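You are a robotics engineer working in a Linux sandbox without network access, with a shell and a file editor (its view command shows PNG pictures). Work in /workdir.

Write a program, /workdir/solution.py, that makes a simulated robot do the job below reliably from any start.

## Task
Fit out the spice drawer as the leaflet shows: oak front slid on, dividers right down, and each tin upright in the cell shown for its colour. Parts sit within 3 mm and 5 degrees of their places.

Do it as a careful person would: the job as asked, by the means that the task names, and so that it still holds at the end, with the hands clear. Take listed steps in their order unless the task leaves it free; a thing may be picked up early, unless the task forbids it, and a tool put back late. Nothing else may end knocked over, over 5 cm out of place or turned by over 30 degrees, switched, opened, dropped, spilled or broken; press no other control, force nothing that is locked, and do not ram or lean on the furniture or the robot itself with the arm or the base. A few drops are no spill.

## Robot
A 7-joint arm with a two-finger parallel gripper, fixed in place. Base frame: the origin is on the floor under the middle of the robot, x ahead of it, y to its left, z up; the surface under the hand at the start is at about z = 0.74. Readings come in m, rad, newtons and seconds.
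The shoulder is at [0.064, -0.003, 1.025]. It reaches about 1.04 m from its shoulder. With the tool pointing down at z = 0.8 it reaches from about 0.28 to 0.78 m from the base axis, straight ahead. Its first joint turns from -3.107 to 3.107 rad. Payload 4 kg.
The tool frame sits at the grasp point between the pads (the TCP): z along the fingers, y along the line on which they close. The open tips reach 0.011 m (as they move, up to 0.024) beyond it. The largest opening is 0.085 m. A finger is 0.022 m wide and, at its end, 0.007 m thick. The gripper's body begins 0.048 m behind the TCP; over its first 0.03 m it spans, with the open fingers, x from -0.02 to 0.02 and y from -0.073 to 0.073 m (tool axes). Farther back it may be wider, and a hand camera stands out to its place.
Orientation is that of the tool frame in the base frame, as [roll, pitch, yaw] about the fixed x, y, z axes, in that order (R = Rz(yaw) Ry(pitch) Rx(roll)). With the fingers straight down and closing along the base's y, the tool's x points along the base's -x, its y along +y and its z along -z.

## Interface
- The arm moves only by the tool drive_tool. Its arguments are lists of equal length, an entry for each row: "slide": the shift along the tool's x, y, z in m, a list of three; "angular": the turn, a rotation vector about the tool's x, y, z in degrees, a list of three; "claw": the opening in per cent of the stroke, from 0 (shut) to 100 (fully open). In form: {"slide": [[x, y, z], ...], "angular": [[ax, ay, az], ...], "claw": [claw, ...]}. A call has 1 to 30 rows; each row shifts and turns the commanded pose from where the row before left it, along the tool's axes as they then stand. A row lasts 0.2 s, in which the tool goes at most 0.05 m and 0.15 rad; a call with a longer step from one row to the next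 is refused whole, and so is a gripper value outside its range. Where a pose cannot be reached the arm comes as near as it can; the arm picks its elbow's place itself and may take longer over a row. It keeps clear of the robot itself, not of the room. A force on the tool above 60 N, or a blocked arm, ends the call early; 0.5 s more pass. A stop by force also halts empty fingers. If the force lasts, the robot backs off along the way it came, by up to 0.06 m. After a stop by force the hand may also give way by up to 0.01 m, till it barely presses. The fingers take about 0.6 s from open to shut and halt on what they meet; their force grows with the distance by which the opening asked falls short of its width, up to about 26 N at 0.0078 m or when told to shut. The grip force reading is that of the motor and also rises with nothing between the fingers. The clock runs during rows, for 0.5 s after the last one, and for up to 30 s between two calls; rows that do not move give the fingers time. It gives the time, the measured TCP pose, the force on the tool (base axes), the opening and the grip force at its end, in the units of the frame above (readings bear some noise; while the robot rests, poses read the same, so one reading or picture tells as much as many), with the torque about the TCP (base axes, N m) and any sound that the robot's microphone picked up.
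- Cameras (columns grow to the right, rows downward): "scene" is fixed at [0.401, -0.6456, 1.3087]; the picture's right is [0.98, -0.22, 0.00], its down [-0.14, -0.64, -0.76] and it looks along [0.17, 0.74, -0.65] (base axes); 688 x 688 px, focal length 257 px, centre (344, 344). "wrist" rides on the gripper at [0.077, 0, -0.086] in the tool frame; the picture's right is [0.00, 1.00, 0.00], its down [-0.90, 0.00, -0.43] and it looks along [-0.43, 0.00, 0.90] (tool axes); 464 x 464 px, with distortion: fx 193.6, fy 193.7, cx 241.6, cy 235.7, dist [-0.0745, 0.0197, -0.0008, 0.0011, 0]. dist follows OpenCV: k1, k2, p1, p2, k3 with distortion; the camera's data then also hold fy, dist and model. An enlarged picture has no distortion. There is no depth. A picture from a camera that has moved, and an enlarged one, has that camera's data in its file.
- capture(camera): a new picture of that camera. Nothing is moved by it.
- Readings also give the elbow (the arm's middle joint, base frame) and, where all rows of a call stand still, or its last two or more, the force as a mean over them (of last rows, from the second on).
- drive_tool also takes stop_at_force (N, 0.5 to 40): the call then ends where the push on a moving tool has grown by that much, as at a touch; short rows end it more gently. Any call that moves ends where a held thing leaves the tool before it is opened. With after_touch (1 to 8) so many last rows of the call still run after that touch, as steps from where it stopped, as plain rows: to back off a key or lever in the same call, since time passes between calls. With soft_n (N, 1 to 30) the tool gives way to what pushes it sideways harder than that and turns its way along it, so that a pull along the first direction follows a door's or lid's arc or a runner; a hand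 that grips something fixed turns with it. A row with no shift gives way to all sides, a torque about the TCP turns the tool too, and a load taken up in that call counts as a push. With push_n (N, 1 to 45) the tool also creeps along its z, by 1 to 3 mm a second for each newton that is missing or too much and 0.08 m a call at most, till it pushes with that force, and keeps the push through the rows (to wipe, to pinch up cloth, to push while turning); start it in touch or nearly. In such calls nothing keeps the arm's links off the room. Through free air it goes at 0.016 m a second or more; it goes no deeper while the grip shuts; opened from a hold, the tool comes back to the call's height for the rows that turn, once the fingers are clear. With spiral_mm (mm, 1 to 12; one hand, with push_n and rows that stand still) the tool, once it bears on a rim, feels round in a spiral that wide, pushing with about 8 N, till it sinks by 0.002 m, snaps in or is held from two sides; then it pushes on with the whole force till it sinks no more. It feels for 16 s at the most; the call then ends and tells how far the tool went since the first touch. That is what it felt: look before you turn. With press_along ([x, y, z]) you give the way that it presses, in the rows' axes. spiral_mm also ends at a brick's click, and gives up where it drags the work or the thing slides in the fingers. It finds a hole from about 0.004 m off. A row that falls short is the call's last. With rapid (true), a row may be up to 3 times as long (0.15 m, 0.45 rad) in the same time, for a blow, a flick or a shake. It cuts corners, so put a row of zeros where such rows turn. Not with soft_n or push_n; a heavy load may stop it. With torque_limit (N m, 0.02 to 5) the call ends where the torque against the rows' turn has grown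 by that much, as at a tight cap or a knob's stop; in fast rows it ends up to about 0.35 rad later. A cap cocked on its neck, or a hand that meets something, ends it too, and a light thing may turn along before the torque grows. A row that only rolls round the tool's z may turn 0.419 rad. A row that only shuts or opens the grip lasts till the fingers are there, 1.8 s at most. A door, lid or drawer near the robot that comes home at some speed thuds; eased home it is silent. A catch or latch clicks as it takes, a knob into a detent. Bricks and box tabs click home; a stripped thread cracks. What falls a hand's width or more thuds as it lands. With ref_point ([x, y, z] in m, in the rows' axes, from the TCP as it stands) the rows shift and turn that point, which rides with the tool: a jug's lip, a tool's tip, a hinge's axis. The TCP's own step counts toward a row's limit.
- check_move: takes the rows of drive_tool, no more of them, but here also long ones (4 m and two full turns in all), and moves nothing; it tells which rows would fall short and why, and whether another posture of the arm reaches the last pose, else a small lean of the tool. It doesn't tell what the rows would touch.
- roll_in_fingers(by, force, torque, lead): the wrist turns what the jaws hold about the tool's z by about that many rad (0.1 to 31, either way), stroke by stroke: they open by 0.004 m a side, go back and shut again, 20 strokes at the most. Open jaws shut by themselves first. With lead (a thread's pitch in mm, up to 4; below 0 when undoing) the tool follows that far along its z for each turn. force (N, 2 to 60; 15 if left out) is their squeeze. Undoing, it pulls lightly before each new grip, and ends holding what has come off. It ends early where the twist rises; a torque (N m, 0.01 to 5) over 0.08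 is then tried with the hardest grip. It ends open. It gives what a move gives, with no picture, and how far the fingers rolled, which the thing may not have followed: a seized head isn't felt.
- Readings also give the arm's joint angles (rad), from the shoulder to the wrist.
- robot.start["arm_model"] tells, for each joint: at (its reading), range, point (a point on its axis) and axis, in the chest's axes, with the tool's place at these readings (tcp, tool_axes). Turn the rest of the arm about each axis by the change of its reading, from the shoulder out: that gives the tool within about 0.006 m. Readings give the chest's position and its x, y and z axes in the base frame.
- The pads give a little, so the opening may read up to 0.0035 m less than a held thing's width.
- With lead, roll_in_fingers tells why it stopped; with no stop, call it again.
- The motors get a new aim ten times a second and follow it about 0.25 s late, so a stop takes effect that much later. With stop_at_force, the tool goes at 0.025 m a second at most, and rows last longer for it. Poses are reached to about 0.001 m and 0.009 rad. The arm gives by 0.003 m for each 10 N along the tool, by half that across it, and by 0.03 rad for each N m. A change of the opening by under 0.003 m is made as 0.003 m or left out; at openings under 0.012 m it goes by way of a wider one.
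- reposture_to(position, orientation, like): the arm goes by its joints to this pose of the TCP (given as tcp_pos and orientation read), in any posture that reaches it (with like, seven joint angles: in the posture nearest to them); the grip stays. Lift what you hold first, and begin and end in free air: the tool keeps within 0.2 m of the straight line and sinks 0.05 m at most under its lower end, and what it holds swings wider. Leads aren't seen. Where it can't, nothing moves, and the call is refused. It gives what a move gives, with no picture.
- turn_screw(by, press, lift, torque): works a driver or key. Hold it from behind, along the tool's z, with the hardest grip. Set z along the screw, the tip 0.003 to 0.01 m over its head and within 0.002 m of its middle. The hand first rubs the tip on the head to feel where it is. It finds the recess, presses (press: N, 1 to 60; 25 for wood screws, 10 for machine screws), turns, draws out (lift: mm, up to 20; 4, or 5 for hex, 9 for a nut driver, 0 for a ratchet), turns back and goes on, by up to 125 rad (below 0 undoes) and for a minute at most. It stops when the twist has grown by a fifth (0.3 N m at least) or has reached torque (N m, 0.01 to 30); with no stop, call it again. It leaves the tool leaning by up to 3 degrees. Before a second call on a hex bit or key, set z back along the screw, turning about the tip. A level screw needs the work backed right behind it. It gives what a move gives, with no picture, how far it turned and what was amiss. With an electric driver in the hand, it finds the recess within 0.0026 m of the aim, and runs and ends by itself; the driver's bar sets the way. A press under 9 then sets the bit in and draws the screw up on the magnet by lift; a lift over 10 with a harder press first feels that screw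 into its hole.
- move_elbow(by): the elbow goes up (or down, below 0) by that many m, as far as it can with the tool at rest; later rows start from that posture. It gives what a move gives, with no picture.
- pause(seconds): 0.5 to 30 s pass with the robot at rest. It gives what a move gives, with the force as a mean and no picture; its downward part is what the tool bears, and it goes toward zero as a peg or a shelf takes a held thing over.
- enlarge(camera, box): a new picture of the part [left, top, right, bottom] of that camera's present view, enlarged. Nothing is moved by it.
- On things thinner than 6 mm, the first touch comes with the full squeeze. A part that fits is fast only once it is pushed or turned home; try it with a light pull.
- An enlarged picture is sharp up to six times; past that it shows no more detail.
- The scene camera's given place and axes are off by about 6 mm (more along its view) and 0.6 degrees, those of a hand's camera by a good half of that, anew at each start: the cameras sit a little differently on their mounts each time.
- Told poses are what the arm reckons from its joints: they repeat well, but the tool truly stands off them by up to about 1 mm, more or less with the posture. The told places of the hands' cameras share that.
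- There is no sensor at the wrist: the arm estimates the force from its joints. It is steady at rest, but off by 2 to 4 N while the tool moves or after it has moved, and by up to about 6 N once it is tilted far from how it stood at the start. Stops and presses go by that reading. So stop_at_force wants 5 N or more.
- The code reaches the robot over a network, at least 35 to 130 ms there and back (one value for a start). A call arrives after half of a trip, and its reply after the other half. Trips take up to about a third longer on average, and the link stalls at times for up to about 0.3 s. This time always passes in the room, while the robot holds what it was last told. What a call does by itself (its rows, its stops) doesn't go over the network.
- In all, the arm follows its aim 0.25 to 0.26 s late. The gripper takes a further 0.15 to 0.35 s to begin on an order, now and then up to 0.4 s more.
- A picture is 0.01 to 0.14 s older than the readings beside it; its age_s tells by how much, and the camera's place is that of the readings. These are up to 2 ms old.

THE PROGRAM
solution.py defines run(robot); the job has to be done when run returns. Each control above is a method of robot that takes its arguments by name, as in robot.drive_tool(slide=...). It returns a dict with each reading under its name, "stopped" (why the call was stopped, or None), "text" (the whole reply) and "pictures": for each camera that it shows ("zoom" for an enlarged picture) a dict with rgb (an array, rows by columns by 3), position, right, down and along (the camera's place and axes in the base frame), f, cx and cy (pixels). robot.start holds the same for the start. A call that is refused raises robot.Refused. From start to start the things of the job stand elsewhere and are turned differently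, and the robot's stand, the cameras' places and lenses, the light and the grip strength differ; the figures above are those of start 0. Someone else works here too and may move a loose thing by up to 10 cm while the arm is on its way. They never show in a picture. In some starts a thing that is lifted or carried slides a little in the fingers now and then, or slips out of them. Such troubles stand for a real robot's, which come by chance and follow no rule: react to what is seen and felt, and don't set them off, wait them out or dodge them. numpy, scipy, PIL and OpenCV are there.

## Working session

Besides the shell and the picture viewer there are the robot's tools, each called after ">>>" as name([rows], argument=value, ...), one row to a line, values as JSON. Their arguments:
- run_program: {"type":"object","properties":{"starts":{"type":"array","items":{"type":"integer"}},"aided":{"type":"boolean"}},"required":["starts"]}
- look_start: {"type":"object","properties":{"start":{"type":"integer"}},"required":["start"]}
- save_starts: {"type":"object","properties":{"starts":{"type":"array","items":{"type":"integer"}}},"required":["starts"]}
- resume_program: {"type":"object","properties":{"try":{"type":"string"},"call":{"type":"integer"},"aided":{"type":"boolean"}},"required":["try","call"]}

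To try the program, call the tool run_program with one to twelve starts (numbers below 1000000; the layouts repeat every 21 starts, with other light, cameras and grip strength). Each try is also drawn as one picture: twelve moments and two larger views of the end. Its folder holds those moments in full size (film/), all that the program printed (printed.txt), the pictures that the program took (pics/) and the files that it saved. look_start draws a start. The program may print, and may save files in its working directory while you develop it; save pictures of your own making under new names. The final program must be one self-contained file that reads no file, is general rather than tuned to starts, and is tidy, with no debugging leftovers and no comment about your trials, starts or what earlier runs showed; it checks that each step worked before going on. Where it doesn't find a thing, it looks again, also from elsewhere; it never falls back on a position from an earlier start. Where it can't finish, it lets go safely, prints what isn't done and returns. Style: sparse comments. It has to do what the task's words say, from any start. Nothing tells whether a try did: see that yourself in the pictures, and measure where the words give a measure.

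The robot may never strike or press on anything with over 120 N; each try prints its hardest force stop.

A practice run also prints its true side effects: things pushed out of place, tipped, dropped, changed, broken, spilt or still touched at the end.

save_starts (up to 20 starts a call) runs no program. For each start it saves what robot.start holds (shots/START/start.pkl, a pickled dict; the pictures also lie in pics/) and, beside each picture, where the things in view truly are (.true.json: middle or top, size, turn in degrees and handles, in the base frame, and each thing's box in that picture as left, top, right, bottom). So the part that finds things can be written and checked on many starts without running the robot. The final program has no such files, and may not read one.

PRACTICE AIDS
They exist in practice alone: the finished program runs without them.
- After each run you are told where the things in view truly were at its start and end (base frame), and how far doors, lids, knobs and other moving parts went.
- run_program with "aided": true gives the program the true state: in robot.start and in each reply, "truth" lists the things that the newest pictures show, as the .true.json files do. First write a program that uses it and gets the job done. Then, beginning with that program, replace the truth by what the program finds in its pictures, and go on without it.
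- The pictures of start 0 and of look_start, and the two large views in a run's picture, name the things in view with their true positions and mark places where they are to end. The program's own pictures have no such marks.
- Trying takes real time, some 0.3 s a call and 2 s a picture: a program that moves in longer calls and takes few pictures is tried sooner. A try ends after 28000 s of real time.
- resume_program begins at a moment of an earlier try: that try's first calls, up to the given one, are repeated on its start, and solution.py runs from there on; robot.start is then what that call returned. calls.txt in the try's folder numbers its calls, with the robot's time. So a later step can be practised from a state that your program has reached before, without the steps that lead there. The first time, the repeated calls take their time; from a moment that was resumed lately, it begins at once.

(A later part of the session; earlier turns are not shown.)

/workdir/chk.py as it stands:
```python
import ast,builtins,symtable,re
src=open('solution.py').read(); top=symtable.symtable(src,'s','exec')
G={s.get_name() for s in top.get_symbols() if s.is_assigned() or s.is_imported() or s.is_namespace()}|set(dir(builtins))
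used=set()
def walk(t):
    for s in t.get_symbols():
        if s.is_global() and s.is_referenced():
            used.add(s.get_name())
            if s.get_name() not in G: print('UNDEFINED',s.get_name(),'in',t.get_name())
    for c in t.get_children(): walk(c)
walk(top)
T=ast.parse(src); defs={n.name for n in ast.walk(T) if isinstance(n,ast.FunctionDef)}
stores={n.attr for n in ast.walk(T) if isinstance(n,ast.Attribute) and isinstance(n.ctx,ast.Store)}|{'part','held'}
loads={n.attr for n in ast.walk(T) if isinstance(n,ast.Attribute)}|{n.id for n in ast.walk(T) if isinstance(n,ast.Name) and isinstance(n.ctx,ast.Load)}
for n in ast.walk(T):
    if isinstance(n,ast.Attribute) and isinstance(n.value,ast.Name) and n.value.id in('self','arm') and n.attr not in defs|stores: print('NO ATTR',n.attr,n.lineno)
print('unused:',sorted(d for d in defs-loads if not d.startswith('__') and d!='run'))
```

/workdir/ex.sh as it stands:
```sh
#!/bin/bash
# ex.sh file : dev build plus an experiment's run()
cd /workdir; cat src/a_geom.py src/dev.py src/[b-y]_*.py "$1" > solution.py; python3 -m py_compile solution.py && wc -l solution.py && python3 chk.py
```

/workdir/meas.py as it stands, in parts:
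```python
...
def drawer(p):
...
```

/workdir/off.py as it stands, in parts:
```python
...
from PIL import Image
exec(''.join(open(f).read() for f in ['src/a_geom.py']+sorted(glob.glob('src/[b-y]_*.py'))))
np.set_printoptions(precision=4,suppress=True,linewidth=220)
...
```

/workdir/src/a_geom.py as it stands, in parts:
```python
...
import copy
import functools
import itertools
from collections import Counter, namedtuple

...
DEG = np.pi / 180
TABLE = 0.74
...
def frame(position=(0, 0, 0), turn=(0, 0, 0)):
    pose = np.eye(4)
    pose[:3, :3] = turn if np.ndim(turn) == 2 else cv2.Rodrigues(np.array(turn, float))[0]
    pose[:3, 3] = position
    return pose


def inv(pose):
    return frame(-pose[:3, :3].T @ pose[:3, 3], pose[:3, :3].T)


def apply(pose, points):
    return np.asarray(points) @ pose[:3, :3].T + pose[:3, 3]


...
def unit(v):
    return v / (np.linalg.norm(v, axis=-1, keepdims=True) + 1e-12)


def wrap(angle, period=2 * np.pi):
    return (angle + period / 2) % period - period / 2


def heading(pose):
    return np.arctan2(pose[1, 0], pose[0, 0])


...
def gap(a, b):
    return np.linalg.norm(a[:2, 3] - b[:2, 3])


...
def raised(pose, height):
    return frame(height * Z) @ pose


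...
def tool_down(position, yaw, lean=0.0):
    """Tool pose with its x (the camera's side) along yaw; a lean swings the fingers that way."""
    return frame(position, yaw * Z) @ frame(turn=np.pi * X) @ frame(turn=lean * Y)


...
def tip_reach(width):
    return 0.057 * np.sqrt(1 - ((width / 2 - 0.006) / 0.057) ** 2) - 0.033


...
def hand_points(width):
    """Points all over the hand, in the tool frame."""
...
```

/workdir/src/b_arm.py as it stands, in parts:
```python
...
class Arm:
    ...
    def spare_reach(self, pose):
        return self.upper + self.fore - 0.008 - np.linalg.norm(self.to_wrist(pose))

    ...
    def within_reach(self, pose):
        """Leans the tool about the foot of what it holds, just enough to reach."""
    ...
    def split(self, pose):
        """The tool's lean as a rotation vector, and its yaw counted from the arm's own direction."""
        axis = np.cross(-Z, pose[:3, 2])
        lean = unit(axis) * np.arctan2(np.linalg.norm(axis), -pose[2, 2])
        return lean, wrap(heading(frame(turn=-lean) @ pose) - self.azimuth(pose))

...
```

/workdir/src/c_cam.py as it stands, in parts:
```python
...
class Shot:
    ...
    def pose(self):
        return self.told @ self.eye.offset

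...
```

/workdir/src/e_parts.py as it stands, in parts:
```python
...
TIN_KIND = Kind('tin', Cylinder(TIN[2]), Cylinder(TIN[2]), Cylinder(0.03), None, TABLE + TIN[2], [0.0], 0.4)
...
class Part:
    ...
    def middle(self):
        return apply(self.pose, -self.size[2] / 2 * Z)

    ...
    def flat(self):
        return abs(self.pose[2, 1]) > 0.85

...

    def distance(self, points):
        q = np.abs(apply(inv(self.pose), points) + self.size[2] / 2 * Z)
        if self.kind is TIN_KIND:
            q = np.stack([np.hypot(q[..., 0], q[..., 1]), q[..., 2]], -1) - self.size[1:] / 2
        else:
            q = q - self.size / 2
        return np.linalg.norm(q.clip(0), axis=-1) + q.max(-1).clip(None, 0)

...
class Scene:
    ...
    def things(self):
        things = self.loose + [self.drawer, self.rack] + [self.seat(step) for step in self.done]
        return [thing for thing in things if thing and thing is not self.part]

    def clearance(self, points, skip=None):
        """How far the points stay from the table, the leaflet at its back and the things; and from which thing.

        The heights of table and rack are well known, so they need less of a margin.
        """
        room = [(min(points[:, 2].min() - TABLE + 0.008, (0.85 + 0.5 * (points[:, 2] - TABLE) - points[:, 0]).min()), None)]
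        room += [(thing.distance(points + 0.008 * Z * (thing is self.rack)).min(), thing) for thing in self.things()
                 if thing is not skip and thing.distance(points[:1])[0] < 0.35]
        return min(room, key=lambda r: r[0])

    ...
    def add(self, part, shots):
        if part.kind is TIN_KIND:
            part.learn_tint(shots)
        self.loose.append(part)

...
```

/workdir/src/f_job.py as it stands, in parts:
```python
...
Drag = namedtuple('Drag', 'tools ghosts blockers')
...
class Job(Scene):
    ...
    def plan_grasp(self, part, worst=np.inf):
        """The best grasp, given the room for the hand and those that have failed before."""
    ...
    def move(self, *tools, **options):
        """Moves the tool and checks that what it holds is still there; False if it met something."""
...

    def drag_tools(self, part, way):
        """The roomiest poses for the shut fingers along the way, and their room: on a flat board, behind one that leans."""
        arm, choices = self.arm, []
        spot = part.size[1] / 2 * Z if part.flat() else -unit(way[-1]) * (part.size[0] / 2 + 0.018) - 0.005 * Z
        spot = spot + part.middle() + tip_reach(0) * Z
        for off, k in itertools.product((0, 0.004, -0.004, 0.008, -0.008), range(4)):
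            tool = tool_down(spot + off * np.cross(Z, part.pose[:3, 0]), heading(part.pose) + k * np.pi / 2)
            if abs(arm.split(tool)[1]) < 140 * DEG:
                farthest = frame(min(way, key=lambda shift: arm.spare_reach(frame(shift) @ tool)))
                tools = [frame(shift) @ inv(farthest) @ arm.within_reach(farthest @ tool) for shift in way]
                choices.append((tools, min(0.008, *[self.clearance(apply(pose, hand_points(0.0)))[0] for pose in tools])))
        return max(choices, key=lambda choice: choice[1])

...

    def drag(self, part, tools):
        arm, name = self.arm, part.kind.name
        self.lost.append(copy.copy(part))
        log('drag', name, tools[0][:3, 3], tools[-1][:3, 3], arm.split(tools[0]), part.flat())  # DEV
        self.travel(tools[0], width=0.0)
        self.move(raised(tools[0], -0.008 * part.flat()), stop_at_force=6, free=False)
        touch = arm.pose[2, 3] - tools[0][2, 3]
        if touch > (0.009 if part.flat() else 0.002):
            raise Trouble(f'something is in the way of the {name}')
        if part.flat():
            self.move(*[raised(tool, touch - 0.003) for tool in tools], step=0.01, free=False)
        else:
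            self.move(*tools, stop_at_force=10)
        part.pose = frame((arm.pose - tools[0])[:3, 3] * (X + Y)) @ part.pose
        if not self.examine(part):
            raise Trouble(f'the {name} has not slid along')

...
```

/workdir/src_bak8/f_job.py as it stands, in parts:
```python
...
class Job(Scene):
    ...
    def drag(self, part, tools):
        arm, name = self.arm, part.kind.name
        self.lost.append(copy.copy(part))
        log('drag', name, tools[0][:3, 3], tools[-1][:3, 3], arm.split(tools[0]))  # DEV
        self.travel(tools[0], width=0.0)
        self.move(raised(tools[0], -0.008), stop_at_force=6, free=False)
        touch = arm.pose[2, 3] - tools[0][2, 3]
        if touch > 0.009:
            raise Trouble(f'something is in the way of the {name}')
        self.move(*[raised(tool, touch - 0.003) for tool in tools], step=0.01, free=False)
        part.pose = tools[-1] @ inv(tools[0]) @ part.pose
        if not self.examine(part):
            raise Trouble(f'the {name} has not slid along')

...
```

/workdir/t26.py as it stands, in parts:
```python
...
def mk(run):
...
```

```bash
cd /workdir && for s in 69 71 72; do echo "#### $s"; grep -n -E "^(drag|grasp short|TROUBLE|near short|aside|rack|drawer (far|\[))" runs/046_start$s/log.txt | cut -c1-130 | awk '/TROUBLE.*purpose/{f=1} f' | grep -v "grasp short divider 0.0" | tail -13; grep -A3 "^drag" runs/046_start$s/log.txt | head -8 | cut -c1-260; done
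```

```text
#### 69
507:TROUBLE 685.7 something is in the way of the short divider
534:drawer far [ 0.5722 -0.0058  0.7979] 0.66
537:rack [0.7357 0.0211 0.7582] [-0.346  0.402  0.484] 0.49
538:near short divider [ 0.6616 -0.058   0.7422] 91 92 support 0.62 square 0.62 0.82
549:near short divider [ 0.6619 -0.0582  0.7439] -90 91 support 0.53 square 0.50 0.74
562:grasp short divider 33.02 [ 0.6628 -0.0429  0.7632] yaw -90 lean [ 0.005  3.    -0.   ] 0.044 0.055999999999999994 pad [-15.  
565:TROUBLE 777.9 something is in the way of the short divider
592:drawer far [ 0.5724 -0.006   0.7978] 0.66
595:rack [0.7361 0.0209 0.7581] [ 0.4   -0.18  -0.111] 0.49
596:near short divider [ 0.662  -0.058   0.7424] 90 90 support 0.71 square 0.69 0.83
607:near short divider [ 0.6619 -0.0579  0.7437] -90 91 support 0.56 square 0.52 0.86
620:grasp short divider 33.04 [ 0.6627 -0.0427  0.7632] yaw 90 lean [-0.006  3.     0.   ] 0.044 0.055999999999999994 pad [-15.   
623:TROUBLE 869.7 something is in the way of the short divider
#### 71
635:TROUBLE 920.8 something is in the way of the short divider
663:drawer far [ 0.562  -0.1146  0.7979] 0.66
687:rack [ 0.714  -0.0685  0.7575] [ 0.244 -0.055  0.07 ] 0.51
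688:near short divider [ 0.6408 -0.0086  0.7581] -90 45 support 0.42 square 0.00 0.4
699:near short divider [ 0.6413 -0.0083  0.7585] -89 45 support 0.35 square 0.00 0.66
712:drag short divider [ 0.6525 -0.0866  0.7772] [0.645  0.0932 0.7772] (array([-0., -0.,  0.]), np.float64(0.16710331955466584)) 
715:TROUBLE 1047.0 something is in the way of the short divider
743:drawer far [ 0.5619 -0.1144  0.798 ] 0.66
756:rack [ 0.7138 -0.0685  0.7577] [-0.214  0.023  0.13 ] 0.5
757:near short divider [ 0.6424 -0.0087  0.7562] -88 45 support 0.45 square 0.00 0.45
769:near short divider [ 0.6426 -0.0083  0.7566] -88 45 support 0.53 square 0.48 0.66
782:drag short divider [ 0.6539 -0.0866  0.7764] [0.6476 0.0633 0.7764] (array([-0., -0.,  0.]), np.float64(0.1885664657021877)) F
785:TROUBLE 1156.7 something is in the way of the short divider
drag short divider [ 0.6498 -0.087   0.7778] [0.6398 0.1528 0.7778] (array([-0., -0.,  0.]), np.float64(0.19112417465458975)) False
   go 543.9 [ 0.6498 -0.087   0.873 ] miss [ 0.409 -0.532  0.261] [-0.377  0.001  0.148] F [-0.1 -1.  -0.9] w 0.0 el 1.30 q [-0.3  0.9 -0.4  1.2  0.3  1.2  0. ]  
   go 548.7 [ 0.6498 -0.087   0.7778] miss [-0.365  0.462  3.509] [-0.324  0.001  0.148] F [ 0.  -1.5 -2.2] w 0.0 el 1.26 q [-0.3  1.  -0.3  1.2  0.3  1.  -0. ]  stopped in row 3: the force on the tool changed by as much as was asked; the commanded pose now li
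TROUBLE 548.7 something is in the way of the short divider
--
drag short divider [ 0.6511 -0.0869  0.7771] [0.6423 0.1229 0.7771] (array([-0., -0.,  0.]), np.float64(0.18658324876111498)) False
   go 655.6 [ 0.6511 -0.0869  0.873 ] miss [ 0.224 -0.676 -0.019] [ 0.09  -0.174  0.091] F [ 0.  -0.8  0. ] w 0.0 el 1.29 q [-0.4  0.9 -0.5  1.1  0.4  1.2 -0.1]  
   go 660.4 [ 0.6511 -0.0869  0.7771] miss [-0.177 -0.005  4.683] [ 0.032 -0.172 -0.083] F [ 1.3 -1.2 -0.5] w 0.0 el 1.25 q [-0.4  1.  -0.5  1.2  0.5  1.  -0.1]  stopped in row 3: the force on the tool changed by as much as was asked; the commanded pose now li
#### 72
526:TROUBLE 720.2 something is in the way of the short divider
553:drawer far [ 0.5589 -0.0588  0.7978] 0.51
576:rack [ 0.7124 -0.0351  0.757 ] [ 0.115 -0.007 -0.141] 0.4
577:near short divider [0.6407 0.0291 0.7563] 92 46 support 0.36 square 0.00 0.29
589:near short divider [0.641  0.0291 0.7561] 92 47 support 0.43 square 0.00 0.58
602:grasp short divider 29.45 [0.6153 0.0818 0.7822] yaw -116 lean [-39.642 -38.079   0.   ] 0.006 0.018000000000000002 pad [53.47
606:TROUBLE 842.6 something is in the way of the short divider
633:drawer far [ 0.5588 -0.0585  0.7975] 0.45
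667:rack [ 0.7123 -0.0317  0.7574] [-0.097  3.31   0.383] 0.33
668:near short divider [0.6405 0.0293 0.7554] 92 46 support 0.31 square 0.00 0.18
680:near short divider [0.6405 0.0288 0.7555] -88 47 support 0.40 square 0.00 0.55
693:grasp short divider 30.83 [0.6149 0.0815 0.7818] yaw 64 lean [-39.531 -37.991   0.   ] 0.006 0.018000000000000002 pad [-53.475
696:TROUBLE 976.7 something is in the way of the short divider
```

```bash
cd /workdir && python3 - <<'E'
p='src/f_job.py'; s=open(p).read()
old=s[s.index("    def drag_tools(self, part, way):"):s.index("    def drag(self, part, tools):")]
new='''    def drag_ways(self, part):
        """Shifts that slide a board into the open, the shortest way first; one that leans only goes lengthwise."""
        axes = frame(turn=(heading(part.pose) - wrap(heading(part.pose) - heading(self.drawer.pose), np.pi / 2)) * Z)
        body, stride, queue, seen = part.body(), np.array([0.015, 0.005, 0]), [(0, [(0, 0, 0)])], set()
        least = min(self.distance(body), 0.003) - 0.004
        while queue:
            cost, cells = heapq.heappop(queue)
            a, b, _ = cells[-1]
            if (a, b) not in seen and abs(a) < 20 and abs(b) < 20:
                seen.add((a, b))
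                way = apply(axes, cells * stride)
                room = self.distance(body + way[-1])
                if room > 0.012 and a % 2 == b % 6 == 0:
                    yield way
                for da, db in ((1, 0), (-1, 0), (0, 1), (0, -1))[:(room > least) * (4 if part.flat() else 2)]:
                    heapq.heappush(queue, (cost + 2 + abs(da) + 2000 * max(0.004 - room, 0), cells + [(a + da, b + db, 0)]))

    def drag_tools(self, part, way):
        """The roomiest poses for the shut fingers along the way, and their room: on a flat board, behind one that leans."""
        arm, choices = self.arm, []
        spot = part.size[1] / 2 * Z if part.flat() else -unit(way[-1]) * (part.size[0] / 2 + 0.018) - 0.004 * Z
        spot, across = spot + part.middle() + tip_reach(0) * Z, np.cross(Z, part.pose[:3, 0])
        for up, off, k in itertools.product((0, 0.007, -0.007), (0, 0.004, -0.004), range(4)):
            tool = tool_down(spot + up * part.pose[:3, 2] + off * across, heading(part.pose) + k * np.pi / 2)
            if abs(arm.split(tool)[1]) < 140 * DEG:
                farthest = frame(min(way, key=lambda shift: arm.spare_reach(frame(shift) @ tool)))
                tool = inv(farthest) @ arm.within_reach(farthest @ tool)
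                room = self.distance(apply(tool, hand_points(0.0)) + way[::2, None])
                choices.append(([frame(shift) @ tool for shift in way], min(room, 0.008)))
        return max(choices, key=lambda choice: choice[1])

    def plan_drag(self, part):
        """How to slide a board over the table to where it can be taken, if the drawer or the rack hems it in."""
        body, bare, drags = part.body(), copy.copy(self), []
        bare.loose = []
        if part.kind is TIN_KIND or abs(part.pose[2, 0]) > 0.2 or body[:, 2].min() > TABLE + 0.004 or bare.distance(body) > 0.012:
            return None
        if all(gap(tool, part.pose) > 0.09 for tool in self.failed) and bare.plan_grasp(part).room > 0.004:
            return None
        for way in itertools.islice(bare.drag_ways(part), 16):
            ghosts = [Part(part.kind, frame(shift) @ part.pose) for shift in way]
            grasp, (tools, room) = bare.plan_grasp(ghosts[-1]), bare.drag_tools(part, way)
            if room > 0 and grasp.room > 0.007:
                swept = np.vstack([ghost.body() for ghost in ghosts] + [apply(tool, hand_points(0.0)) for tool in tools]
                                  + [apply(grasp.tool, hand_points(grasp.opening))])
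                blockers = [other for other in self.loose if other is not part and other.distance(swept).min() < 0.006]
                drags.append(Drag(tools, ghosts, blockers))
        return min(drags, key=lambda drag: len(drag.blockers), default=None)

'''
s=s.replace(old,new)
s=s.replace("self.move(*[raised(tool, touch - 0.003) for tool in tools], step=0.01, free=False)","self.move(*[raised(tool, touch - 0.003) for tool in tools], step=0.008, free=False)")
open(p,'w').write(s)
p='src/e_parts.py'; s=open(p).read()
s=s.replace('''    def clearance(self, points, skip=None):''','''    def distance(self, points):
        return min(thing.distance(points).min() for thing in self.things())

    def clearance(self, points, skip=None):''')
open(p,'w').write(s)
p='src/a_geom.py'; s=open(p).read()
s=s.replace("import functools\n","import functools\nimport heapq\n")
open(p,'w').write(s)
E
cat > t30.py <<'E'
from t26 import *
def case(run,dr,rk,mid,h,tl):
    job,part=mk(run)
    job.drawer.pose=frame((*dr[:2],0.798),dr[2]*DEG*Z); job.rack.pose=frame((*rk[:2],0.758),rk[2]*DEG*Z)
    part.pose=frame(mid,h*DEG*Z)@frame(turn=tl*DEG*X)@frame(0.022*Z)
    t=time.time(); d=job.plan_drag(part)
    bare=copy.copy(job); bare.loose=[]
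    print(run,round(time.time()-t,1),part.pose[:3,3], d and (d.tools[0][:3,3],heading(d.tools[0])/DEG,d.ghosts[-1].middle(),len(d.tools),[(b.kind.name,b.pose[:2,3]) for b in d.blockers]))
    print([(w[-1][:2].round(3).tolist(),round(float(bare.drag_tools(part,w)[1])*1e3,1)) for w in itertools.islice(bare.drag_ways(part),4)])
case('runs/046_start69',(0.5722,-0.006,-90),(0.736,0.021,101),(0.662,-0.058,0.743),90,90)
case('runs/046_start71',(0.562,-0.1145,-88),(0.714,-0.0685,89),(0.642,-0.008,0.757),92,-45)
case('runs/046_start72',(0.5588,-0.0585,-87),(0.7123,-0.034,89),(0.641,0.029,0.756),92,-47)
E
python3 t30.py
```

```text
runs/046_start69 22.1 [ 0.684 -0.058  0.743] (array([ 0.673 , -0.058 ,  0.7697]), np.float64(-1.4033418597069752e-14), array([ 0.722, -0.208,  0.743]), 23, [])
[([0.03, -0.15], 3.5), ([0.03, -0.18], 3.5), ([0.03, -0.21], 3.5), ([-0.0, -0.21], 3.5)]
runs/046_start71 5.2 [ 0.6265 -0.0085  0.7726] None
[([-0.005, 0.15], -0.3), ([-0.006, 0.18], -0.3), ([-0.007, 0.21], -0.3), ([-0.008, 0.24], -0.3)]
runs/046_start72 5.8 [0.6249 0.0284 0.771 ] (array([ 0.644 , -0.0494,  0.7805]), np.float64(92.0), array([0.6331, 0.1788, 0.756 ]), 11, [('tin', array([0.6203, 0.1808])), ('tin', array([0.6219, 0.2885])), ('tin', array([0.5201, 0.1699]))])
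[([-0.008, 0.15], 0.5), ([-0.009, 0.18], 0.5), ([-0.011, 0.21], 0.5), ([-0.013, 0.24], 0.5)]
```

```bash
cd /workdir && python3 - <<'E'
p='src/f_job.py'; s=open(p).read()
s=s.replace("if room > 0 and grasp.room > 0.007:","if room > -0.002 and grasp.room > 0.007:")
s=s.replace("if touch > (0.009 if part.flat() else 0.002):","if touch > 0.009:")
s=s.replace("self.move(*tools, stop_at_force=10)","self.move(*[raised(tool, touch + 0.001) for tool in tools], stop_at_force=10)")
open(p,'w').write(s)
E
./ex.sh dev/e15.py
```

```text
1779 solution.py
unused: []
```

>>> run_program(starts=[69,71,72,76])

```text
start 69: the program ran to its end; ended at 2767 s after 860 calls; force stops 0; side effects: none; picture: runs/047_start69/film.png
truly, at the start (base frame, m): oak drawer front middle [0.795, -0.246, 0.786], turned -3.0 degrees; long divider middle [0.764, 0.026, 0.767], turned -79.0 degrees; short divider middle [0.704, -0.063, 0.767], turned -79.0 degrees; short divider middle [0.675, 0.086, 0.767], turned -79.0 degrees; short divider middle [0.742, -0.055, 0.767], turned -79.0 degrees; short divider middle [0.712, 0.094, 0.767], turned -79.0 degrees; cinnamon tin middle [0.614, 0.319, 0.782], turned -120.0 degrees; paprika tin middle [0.561, 0.218, 0.782], turned -96.0 degrees; turmeric tin middle [0.421, -0.277, 0.782], turned -130.0 degrees; thyme tin middle [0.722, 0.225, 0.782], turned -70.0 degrees; cloves tin middle [0.422, 0.247, 0.782], turned -65.0 degrees; ginger tin middle [0.615, -0.23, 0.782], turned -133.0 degrees; poppy seeds tin middle [0.713, 0.325, 0.782], turned -132.0 degrees; mace tin middle [0.637, 0.222, 0.782], turned -105.0 degrees; nutmeg tin middle [0.556, -0.365, 0.782], turned -49.0 degrees; juniper tin middle [0.397, -0.164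, 0.782], turned 106.0 degrees
truly, at the end (base frame, m): oak drawer front middle [0.576, -0.175, 0.787], turned -90.0 degrees; long divider middle [0.577, -0.008, 0.769], turned 90.0 degrees; short divider middle [0.577, 0.022, 0.769], turned 180.0 degrees; short divider middle [0.58, -0.038, 0.796], turned -179.0 degrees; short divider middle [0.547, -0.458, 0.762], turned 180.0 degrees; short divider middle [0.577, 0.082, 0.769], turned 180.0 degrees; cinnamon tin middle [0.614, 0.319, 0.782], turned -120.0 degrees; paprika tin middle [0.561, 0.218, 0.782], turned -96.0 degrees; turmeric tin middle [0.421, -0.277, 0.782], turned -130.0 degrees; thyme tin middle [0.722, 0.225, 0.782], turned -70.0 degrees; cloves tin middle [0.422, 0.247, 0.782], turned -65.0 degrees; ginger tin middle [0.572, -0.293, 0.782], turned -132.0 degrees; poppy seeds tin middle [0.713, 0.325, 0.782], turned -132.0 degrees; mace tin middle [0.637, 0.222, 0.782], turned -105.0 degrees; nutmeg tin middle [0.556, -0.365, 0.782], turned -49.0 degrees; juniper tin middle [0.397, -0.164, 0.782], turned 106.0 degrees
oak front: a tin has been moved
short divider 1: dropped on purpose
short divider 3: the short divider 3 is not in its place
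short divider 3: the short divider slipped out of the fingers
short divider 3: the short divider 3 does not go in
short divider 3: the short divider 3 does not go in
short divider 3: the short divider 3 does not go in
short divider 3: the short divider 3 does not go in
Not done: short divider 3, short divider 4, cinnamon tin, paprika tin, turmeric tin, thyme tin, cloves tin, ginger tin, poppy seed tin, mace tin, nutmeg tin, juniper tin

start 71: the program ran to its end; ended at 950 s after 355 calls; force stops 0; side effects: none; picture: runs/047_start71/film.png
truly, at the start (base frame, m): oak drawer front middle [0.705, -0.363, 0.786], turned -11.0 degrees; long divider middle [0.751, -0.07, 0.767], turned -91.0 degrees; short divider middle [0.674, -0.145, 0.767], turned -91.0 degrees; short divider middle [0.676, 0.007, 0.767], turned -91.0 degrees; short divider middle [0.712, -0.145, 0.767], turned -91.0 degrees; short divider middle [0.714, 0.007, 0.767], turned -91.0 degrees; cinnamon tin middle [0.507, 0.109, 0.782], turned -135.0 degrees; paprika tin middle [0.442, 0.016, 0.782], turned -68.0 degrees; turmeric tin middle [0.433, -0.444, 0.782], turned -73.0 degrees; thyme tin middle [0.743, 0.126, 0.782], turned -99.0 degrees; cloves tin middle [0.486, 0.195, 0.782], turned -24.0 degrees; ginger tin middle [0.615, -0.37, 0.782], turned -104.0 degrees; poppy seeds tin middle [0.706, 0.223, 0.782], turned -118.0 degrees; mace tin middle [0.624, 0.106, 0.782], turned -77.0 degrees; nutmeg tin middle [0.537, -0.418, 0.782], turned -70.0 degrees; juniper tin middle [0.461, -0.316, 0.782], turned -88.0 degrees
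truly, at the end (base frame, m): oak drawer front middle [0.57, -0.282, 0.787], turned -88.0 degrees; long divider middle [0.563, -0.116, 0.769], turned 92.0 degrees; short divider middle [0.559, -0.026, 0.769], turned -178.0 degrees; short divider middle [0.561, -0.086, 0.769], turned -178.0 degrees; short divider middle [0.564, -0.145, 0.769], turned -178.0 degrees; short divider middle [0.566, -0.205, 0.769], turned 2.0 degrees; cinnamon tin middle [0.507, 0.109, 0.782], turned -135.0 degrees; paprika tin middle [0.442, 0.016, 0.782], turned -68.0 degrees; turmeric tin middle [0.433, -0.444, 0.782], turned -73.0 degrees; thyme tin middle [0.743, 0.126, 0.782], turned -99.0 degrees; cloves tin middle [0.486, 0.195, 0.782], turned -24.0 degrees; ginger tin middle [0.615, -0.37, 0.782], turned -104.0 degrees; poppy seeds tin middle [0.707, 0.221, 0.782], turned -116.0 degrees; nutmeg tin middle [0.537, -0.418, 0.782], turned -70.0 degrees; juniper tin middle [0.461, -0.316, 0.782], turned -88.0 degrees; spice drawer box middle [0.563, -0.119, 0.769], turned -88.0 degrees
short divider 1: dropped on purpose
short divider 4: the short divider has not slid along

start 72: the program ran to its end; ended at 1191 s after 471 calls; force stops 0; side effects: none; picture: runs/047_start72/film.png
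truly, at the start (base frame, m): oak drawer front middle [0.729, -0.351, 0.786], turned -20.0 degrees; long divider middle [0.75, -0.035, 0.767], turned -91.0 degrees; short divider middle [0.673, -0.109, 0.767], turned -91.0 degrees; short divider middle [0.676, 0.043, 0.767], turned -91.0 degrees; short divider middle [0.711, -0.11, 0.767], turned -91.0 degrees; short divider middle [0.714, 0.042, 0.767], turned -91.0 degrees; cinnamon tin middle [0.622, 0.288, 0.782], turned -140.0 degrees; paprika tin middle [0.52, 0.169, 0.782], turned -78.0 degrees; turmeric tin middle [0.42, -0.336, 0.782], turned -106.0 degrees; thyme tin middle [0.714, 0.177, 0.782], turned -92.0 degrees; cloves tin middle [0.461, 0.287, 0.782], turned -58.0 degrees; ginger tin middle [0.635, -0.313, 0.782], turned -176.0 degrees; poppy seeds tin middle [0.723, 0.288, 0.782], turned -113.0 degrees; mace tin middle [0.62, 0.18, 0.782], turned -116.0 degrees; nutmeg tin middle [0.604, -0.428, 0.782], turned 25.0 degrees; juniper tin middle [0.547, -0.33, 0.782], turned -53.0 degrees
truly, at the end (base frame, m): oak drawer front middle [0.567, -0.224, 0.787], turned -86.0 degrees; long divider middle [0.555, -0.058, 0.769], turned 94.0 degrees; short divider middle [0.553, -0.028, 0.769], turned -176.0 degrees; short divider middle [0.562, -0.148, 0.769], turned 4.0 degrees; short divider middle [0.557, -0.087, 0.769], turned -176.0 degrees; short divider middle [0.549, 0.032, 0.769], turned -176.0 degrees; cinnamon tin middle [0.716, -0.25, 0.782], turned 178.0 degrees; paprika tin middle [0.47, -0.389, 0.782], turned -144.0 degrees; turmeric tin middle [0.42, -0.336, 0.782], turned -106.0 degrees; thyme tin middle [0.714, 0.177, 0.782], turned -92.0 degrees; cloves tin middle [0.461, 0.287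, 0.782], turned -58.0 degrees; ginger tin middle [0.635, -0.313, 0.782], turned -176.0 degrees; poppy seeds tin middle [0.723, 0.288, 0.782], turned -113.0 degrees; mace tin middle [0.507, -0.461, 0.782], turned -179.0 degrees; nutmeg tin middle [0.604, -0.428, 0.782], turned 25.0 degrees; juniper tin middle [0.547, -0.33, 0.782], turned -53.0 degrees
short divider 1: dropped on purpose
short divider 4: the short divider has not slid along
short divider 4: the short divider slipped out of the fingers

start 76: the program ran to its end; ended at 917 s after 361 calls; force stops 0; side effects: none; picture: runs/047_start76/film.png
truly, at the start (base frame, m): oak drawer front middle [0.755, -0.444, 0.786], turned -16.0 degrees; long divider middle [0.756, -0.095, 0.767], turned -87.0 degrees; short divider middle [0.684, -0.175, 0.767], turned -87.0 degrees; short divider middle [0.676, -0.023, 0.767], turned -87.0 degrees; short divider middle [0.721, -0.173, 0.767], turned -87.0 degrees; short divider middle [0.714, -0.021, 0.767], turned -87.0 degrees; cinnamon tin middle [0.506, 0.075, 0.782], turned -97.0 degrees; paprika tin middle [0.417, 0.066, 0.782], turned -77.0 degrees; turmeric tin middle [0.509, -0.525, 0.782], turned -104.0 degrees; thyme tin middle [0.688, 0.085, 0.782], turned -73.0 degrees; cloves tin middle [0.508, 0.153, 0.782], turned -48.0 degrees; ginger tin middle [0.652, -0.386, 0.782], turned -136.0 degrees; poppy seeds tin middle [0.723, 0.183, 0.782], turned -123.0 degrees; mace tin middle [0.611, 0.075, 0.782], turned -86.0 degrees; nutmeg tin middle [0.646, -0.517, 0.782], turned -106.0 degrees; juniper tin middle [0.426, -0.43, 0.782], turned -20.0 degrees
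truly, at the end (base frame, m): oak drawer front middle [0.575, -0.327, 0.787], turned -88.0 degrees; long divider middle [0.568, -0.161, 0.769], turned 92.0 degrees; short divider middle [0.568, -0.13, 0.769], turned -178.0 degrees; short divider middle [0.565, -0.07, 0.769], turned -178.0 degrees; short divider middle [0.57, -0.191, 0.769], turned -178.0 degrees; short divider middle [0.571, -0.25, 0.769], turned -178.0 degrees; cinnamon tin middle [0.506, 0.075, 0.782], turned -97.0 degrees; paprika tin middle [0.417, 0.066, 0.782], turned -77.0 degrees; turmeric tin middle [0.509, -0.525, 0.782], turned -104.0 degrees; thyme tin middle [0.435, -0.6, 0.782], turned -141.0 degrees; cloves tin middle [0.508, 0.153, 0.782], turned -48.0 degrees; ginger tin middle [0.652, -0.386, 0.782], turned -136.0 degrees; mace tin middle [0.538, -0.425, 0.782], turned -139.0 degrees; nutmeg tin middle [0.646, -0.517, 0.782], turned -106.0 degrees; juniper tin middle [0.426, -0.43, 0.782], turned -20.0 degrees; spice drawer box middle [0.569, -0.164, 0.769], turned -88.0 degrees
short divider 1: dropped on purpose
short divider 4: the short divider has not slid along
```

```bash
cd /workdir; n=$(grep -n "TROUBLE.*not in its place" runs/047_start69/log.txt | head -1 | cut -d: -f1); sed -n "$((n-42)),$((n+3))p" runs/047_start69/log.txt | cut -c1-215; echo; sed -n "$((n+3)),\$p" runs/047_start69/log.txt | grep -E "^(drag|grasp short|TROUBLE|near short|aside|closer|RETRY|lower|level|  part short)" | cut -c1-130 | head -40
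```

```text
hold [-0.693 -0.201  0.006] [-0.    -0.003 -0.05 ] 0.74
   go 433.2 [ 0.5702 -0.0364  0.897 ] miss [-1.    -0.714 -0.323] [-0.03   0.228  0.018] F [1.9 0.6 0.8] w 0.0059 el 1.35 q [-0.4  0.7 -0.6  1.5  0.5  1.1 -0.3]  
   go 435.2 [ 0.5702 -0.0364  0.8611] miss [-0.688  0.08  -0.482] [ 0.031  0.172 -0.099] F [-1.   0.1  0.4] w 0.0059 el 1.33 q [-0.4  0.8 -0.6  1.5  0.5  1.  -0.3]  
== held short divider
   shot 62 held short divider
hold [-0.274 -0.022  0.005] [ 0.    -0.002 -0.002] 0.62
drawer now [-0.054  0.12  -0.   ] [0.    0.    0.048] 0.67
   go 441.9 [ 0.5695 -0.0363  0.8449] miss [ 0.496 -0.132 -0.122] [ 0.037  0.181 -0.046] F [3.2 1.1 0.6] w 0.0059 el 1.33 q [-0.4  0.8 -0.6  1.6  0.5  1.  -0.3]  
   go 448.3 [ 0.5695 -0.0351  0.841 ] miss [ 1.292 -1.032  2.878] [-0.087  0.639 -0.16 ] F [ 5.4 -1.9  6.7] w 0.0059 el 1.33 q [-0.4  0.8 -0.6  1.6  0.5  1.  -0.3]  
   go 450.0 [ 0.5706 -0.0363  0.818 ] miss [-1.6   -0.226 11.378] [ 0.038  0.295 -0.046] F [ 0.5 -1.3  1.7] w 0.0059 el 1.32 q [-0.4  0.8 -0.6  1.6  0.5  0.9 -0.4]  stopped in row 6: the force on the tool changed by
lower left 7.3
RETRY short divider 3
   go 452.0 [ 0.569  -0.0365  0.8974] miss [0.9401 1.0402 1.0994] [ 0.172 -0.516 -0.114] F [ 1.5  1.3 -1.4] w 0.0059 el 1.35 q [-0.4  0.7 -0.6  1.5  0.4  1.1 -0.3]  
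   go 455.2 [ 0.5078 -0.0073  0.8971] miss [ 0.688 -0.874 -0.588] [0.203 0.239 0.309] F [1.7 0.7 1.8] w 0.0059 el 1.39 q [-0.2  0.5 -0.3  1.7  0.2  0.9 -1.7]  
   go 456.9 [ 0.5078 -0.0073  0.8661] miss [ 0.586  0.22  -0.492] [0.202 0.124 0.2  ] F [2.1 0.7 2.1] w 0.0059 el 1.38 q [-0.2  0.6 -0.2  1.8  0.2  0.8 -1.7]  
   go 458.6 [ 0.5078 -0.0074  0.83  ] miss [-0.032 -0.445 33.072] [ 0.205 -0.163  0.194] F [ 2.4  1.3 -0.3] w 0.0059 el 1.38 q [-0.2  0.6 -0.2  1.8  0.2  0.8 -1.7]  stopped in row 5: the force on the tool changed by
lower left 29.1
level 17.1
   go 462.1 [ 0.5705 -0.0363  0.9141] miss [-0.112  1.158  0.427] [-0.21   0.002  0.073] F [ 1.1  1.6 -0.6] w 0.0059 el 1.35 q [-0.4  0.7 -0.6  1.5  0.4  1.1 -0.3]  
   go 464.1 [ 0.5706 -0.0363  0.8781] miss [0.305 0.387 0.397] [ 0.2   -0.22  -0.617] F [-0.5  0.7  1.2] w 0.0059 el 1.34 q [-0.4  0.7 -0.6  1.5  0.4  1.1 -0.3]  
== held short divider
   shot 63 held short divider
hold [ 0.831 -0.078  0.001] [-0.    -0.001 -0.014] 0.34
drawer now [-0.143  0.655 -0.   ] [ 0.     0.    -0.208] 0.67
   go 470.9 [ 0.5691 -0.036   0.862 ] miss [ 0.27  -0.527  0.397] [ 0.201 -0.219 -0.236] F [ 1.5  1.9 -0.7] w 0.0059 el 1.34 q [-0.4  0.7 -0.6  1.5  0.5  1.  -0.3]  
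   go 477.3 [ 0.5691 -0.0348  0.8581] miss [ 0.062  0.073 -0.203] [-0.325  0.011 -0.236] F [ 2.  -0.7  0.2] w 0.0059 el 1.34 q [-0.4  0.7 -0.6  1.5  0.5  1.  -0.3]  
   go 479.0 [ 0.5702 -0.036   0.8351] miss [1.574 0.079 1.497] [-0.21   0.183 -0.121] F [ 4.8 -0.3  4.7] w 0.0059 el 1.32 q [-0.4  0.8 -0.6  1.6  0.5  1.  -0.3]  
lower left -2.5
   go 481.2 [ 0.5702 -0.036   0.8351] miss [ 0.374 -0.321  0.097] [ 0.202  0.01  -0.121] F [1.9 0.6 0.7] w 0.0199 el 1.32 q [-0.4  0.8 -0.6  1.6  0.5  1.  -0.3]  
   go 482.3 [ 0.5702 -0.036   0.8701] miss [ 0.468 -0.219 -0.203] [ 0.202  0.125 -0.122] F [1.8 0.7 0.1] w 0.0199 el 1.34 q [-0.4  0.7 -0.6  1.5  0.5  1.  -0.3]  
   go 483.9 [ 0.57   -0.0364  0.87  ] miss [ 0.014 -0.448  0.066] [ 0.205  0.113 -0.191] F [2.1 1.4 0.8] w 0.0 el 1.34 q [-0.4  0.7 -0.6  1.5  0.5  1.  -0.3]  
   go 485.9 [ 0.57   -0.0363  0.8097] miss [ 0.392  0.134 37.849] [ 0.203  0.115 -0.193] F [1.5 0.  3.1] w 0.0 el 1.33 q [-0.4  0.8 -0.6  1.5  0.5  1.  -0.3]  stopped in row 7: the force on the tool changed by as mu
press left 32.8
   go 486.7 [ 0.5704 -0.0362  0.8675] miss [-0.16   0.072 -0.2  ] [-0.413  0.115  0.516] F [ 2.3  0.3 -0.3] w 0.0 el 1.34 q [-0.4  0.7 -0.6  1.5  0.5  1.  -0.3]  
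   go 488.2 [ 0.57   -0.0364  0.8673] miss [-0.596 -0.303 -0.1  ] [ 0.202 -0.056 -0.186] F [ 2.9  0.5 -1. ] w 0.0 el 1.34 q [-0.4  0.7 -0.6  1.5  0.5  1.  -0.3]  
   go 490.2 [ 0.57   -0.0364  0.8097] miss [ 0.518 -0.006 38.05 ] [-0.038  0.171 -0.193] F [1.5 1.2 1.5] w 0.0 el 1.33 q [-0.4  0.8 -0.6  1.5  0.5  1.  -0.3]  stopped in row 7: the force on the tool changed by as mu
press left 33.0
   go 491.0 [ 0.5705 -0.0364  0.8677] miss [-0.44  -0.112 -0.3  ] [-0.172 -0.286 -0.001] F [ 0.9  0.6 -0.7] w 0.0 el 1.34 q [-0.4  0.7 -0.6  1.5  0.4  1.  -0.3]  
   go 492.6 [ 0.57   -0.0364  0.8674] miss [ 0.299  0.1   -0.2  ] [ 0.316 -0.397 -0.189] F [ 0.9  0.8 -1.2] w 0.0 el 1.34 q [-0.4  0.7 -0.6  1.5  0.4  1.  -0.3]  
   go 494.8 [ 0.57   -0.0364  0.8097] miss [-0.74 -0.04 37.4 ] [0.089 0.404 0.043] F [-0.4 -0.8  2.1] w 0.0 el 1.33 q [-0.4  0.8 -0.6  1.6  0.5  1.  -0.3]  stopped in row 8: the force on the tool changed by as much 
press left 32.4
   go 495.5 [ 0.5693 -0.0364  0.8671] miss [ 0.94  -0.069  0.1  ] [-0.183 -0.516  0.057] F [ 0.5 -0.2 -0.9] w 0.0 el 1.34 q [-0.4  0.7 -0.6  1.5  0.4  1.  -0.3]  
TROUBLE 495.5 the short divider 3 is not in its place
   go 497.5 [ 0.5702 -0.0365  0.8672] miss [ 0.1  0.  -1.1] [ 0. -0.  0.] F [ 0.7  0.  -0.6] w 0.014 el 1.34 q [-0.4  0.7 -0.6  1.5  0.4  1.  -0.3]  
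   go 498.4 [ 0.5702 -0.0365  0.873 ] miss [ 0.388 -0.009 -0.4  ] [0.    0.115 0.   ] F [ 0.1  0.3 -1. ] w 0.014 el 1.34 q [-0.4  0.7 -0.6  1.5  0.4  1.  -0.3]  
   go 500.0 [ 0.5704 -0.0365  0.873 ] miss [ 0.194 -0.005 -0.4  ] [0.    0.057 0.   ] F [ 0.2  0.1 -1.1] w 0.0851 el 1.34 q [-0.4  0.7 -0.6  1.5  0.4  1.  -0.3]  

near short divider [ 0.6628 -0.0555  0.7419] 93 92 support 0.70 square 0.71 0.85
near short divider [ 0.6629 -0.0552  0.7429] 93 91 support 0.59 square 0.58 0.84
near short divider [ 0.6581 -0.058   0.7532] 93 66 support 0.18 square 0.00 0.05
near short divider [ 0.5596 -0.0989  0.7578] 90 47 support 0.22 square 0.00 0.03
  part short divider [ 0.6409 -0.0563  0.743 ] 92.6 90 
drag short divider [ 0.6699 -0.0549  0.7697] [ 0.6986 -0.2052  0.7697] (array([-0., -0.,  0.]), np.float64(0.1354759265929686)) Tr
near short divider [ 0.6892 -0.2035  0.7433] 88 90 support 0.59 square 0.58 0.84
grasp short divider 7.83 [ 0.6883 -0.1955  0.7654] yaw -90 lean [37.395 -3.938  0.   ] 0.044 0.055999999999999994 pad [  7.872 -21
aside [ 0.4338 -0.313   0.8004] 90.0 lean (array([ 0.7697, -0.2063,  0.    ]), np.float64(2.066659281836375))
lower left 11.4
near short divider [ 0.4143 -0.3053  0.8005] -106 90 support 0.53 square 0.22 0.51
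grasp short divider 5.63 [ 0.4162 -0.2985  0.8625] yaw -18 lean [-6.321  1.777  0.   ] 0.006 0.026000000000000002 pad [-62.421   0
aside [ 0.4574 -0.2895  0.8004] 90.0 lean (array([ 0.0309, -0.1153,  0.    ]), np.float64(-0.6974235910665088))
lower left 12.1
near short divider [ 0.4502 -0.267   0.8007] 15 90 support 0.58 square 0.18 0.55
grasp short divider 1.35 [ 0.4438 -0.2775  0.8642] yaw -69 lean [38.099  3.114 -0.   ] 0.006 0.026000000000000002 pad [-64.174   0
aside [ 0.54  -0.46   0.784] 0.0 lean (array([-0.    , -0.9163,  0.    ]), np.float64(0.8348666986491526))
TROUBLE 831.1 the short divider slipped out of the fingers
near short divider [ 0.5432 -0.4596  0.7624] 0 0 support 0.57 square 0.57 0.39
near short divider [ 0.5445 -0.4596  0.7621] 0 0 support 0.58 square 0.57 0.53
near short divider [0.5631 0.004  0.745 ] -1 86 support 0.31 square 0.32 0.15
near short divider [0.5354 0.024  0.7439] 90 92 support 0.22 square 0.18 0.23
near short divider [0.5632 0.0039 0.7452] -1 85 support 0.31 square 0.32 0.13
near short divider [ 0.5739 -0.0006  0.738 ] -1 97 support 0.22 square 0.19 0.14
near short divider [ 0.4401 -0.544   0.7678] 0 21 support 0.18 square 0.09 0.17
near short divider [ 0.4568 -0.5534  0.7659] 4 10 support 0.23 square 0.20 0.4
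near short divider [ 0.661  -0.0545  0.7499] 93 107 support 0.09 square 0.00 0.03
near short divider [ 0.5963 -0.0927  0.7517] 90 77 support 0.15 square 0.00 0.05
near short divider [ 0.66   -0.0552  0.7499] 90 94 support 0.09 square 0.08 0.04
near short divider [ 0.5609 -0.0995  0.758 ] 91 131 support 0.21 square 0.00 0.04
  part short divider [ 0.5445 -0.4596  0.784 ] -0.4 0 
grasp short divider 0.0 [ 0.5445 -0.4596  0.7879] yaw 0 lean [ 0.  0. -0.] 0.006 0.022 pad [0.    0.    3.921]
grasp short divider 0.0 [ 0.5431 -0.4597  0.7879] yaw 0 lean [ 0.  0. -0.] 0.006 0.022 pad [0.    0.    3.921]
RETRY short divider 3
lower left 22.9
level 10.9
RETRY short divider 3
lower left 23.3
level 11.3
RETRY short divider 3
```

```bash
cd /workdir && wc -l src/*.py && cat build.sh && cat ex.sh && ls runs | tail -30
```

```text
  130 src/a_geom.py
  128 src/b_arm.py
   69 src/c_cam.py
  336 src/d_fit.py
   22 src/dev.py
  474 src/e_parts.py
  591 src/f_job.py
 1750 total
#!/bin/bash
# build.sh [final]
cd /workdir
if [ "$1" = final ]; then cat src/[a-y]_*.py | grep -v '# DEV$' > solution.py
else cat src/a_geom.py src/dev.py src/[b-y]_*.py > solution.py; fi
python3 -m py_compile solution.py && wc -l solution.py && python3 chk.py
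#!/bin/bash
# ex.sh file : dev build plus an experiment's run()
cd /workdir; cat src/a_geom.py src/dev.py src/[b-y]_*.py "$1" > solution.py; python3 -m py_compile solution.py && wc -l solution.py && python3 chk.py
040_start68
041_start107
041_start63
041_start64
041_start68
042_start63
042_start64
042_start68
042_start70
043_start64
043_start65
043_start66
043_start67
044_start64
044_start66
044_start69
044_start71
044_start72
045_start69
045_start71
045_start72
045_start74
046_start69
046_start71
046_start72
046_start75
047_start69
047_start71
047_start72
047_start76
```

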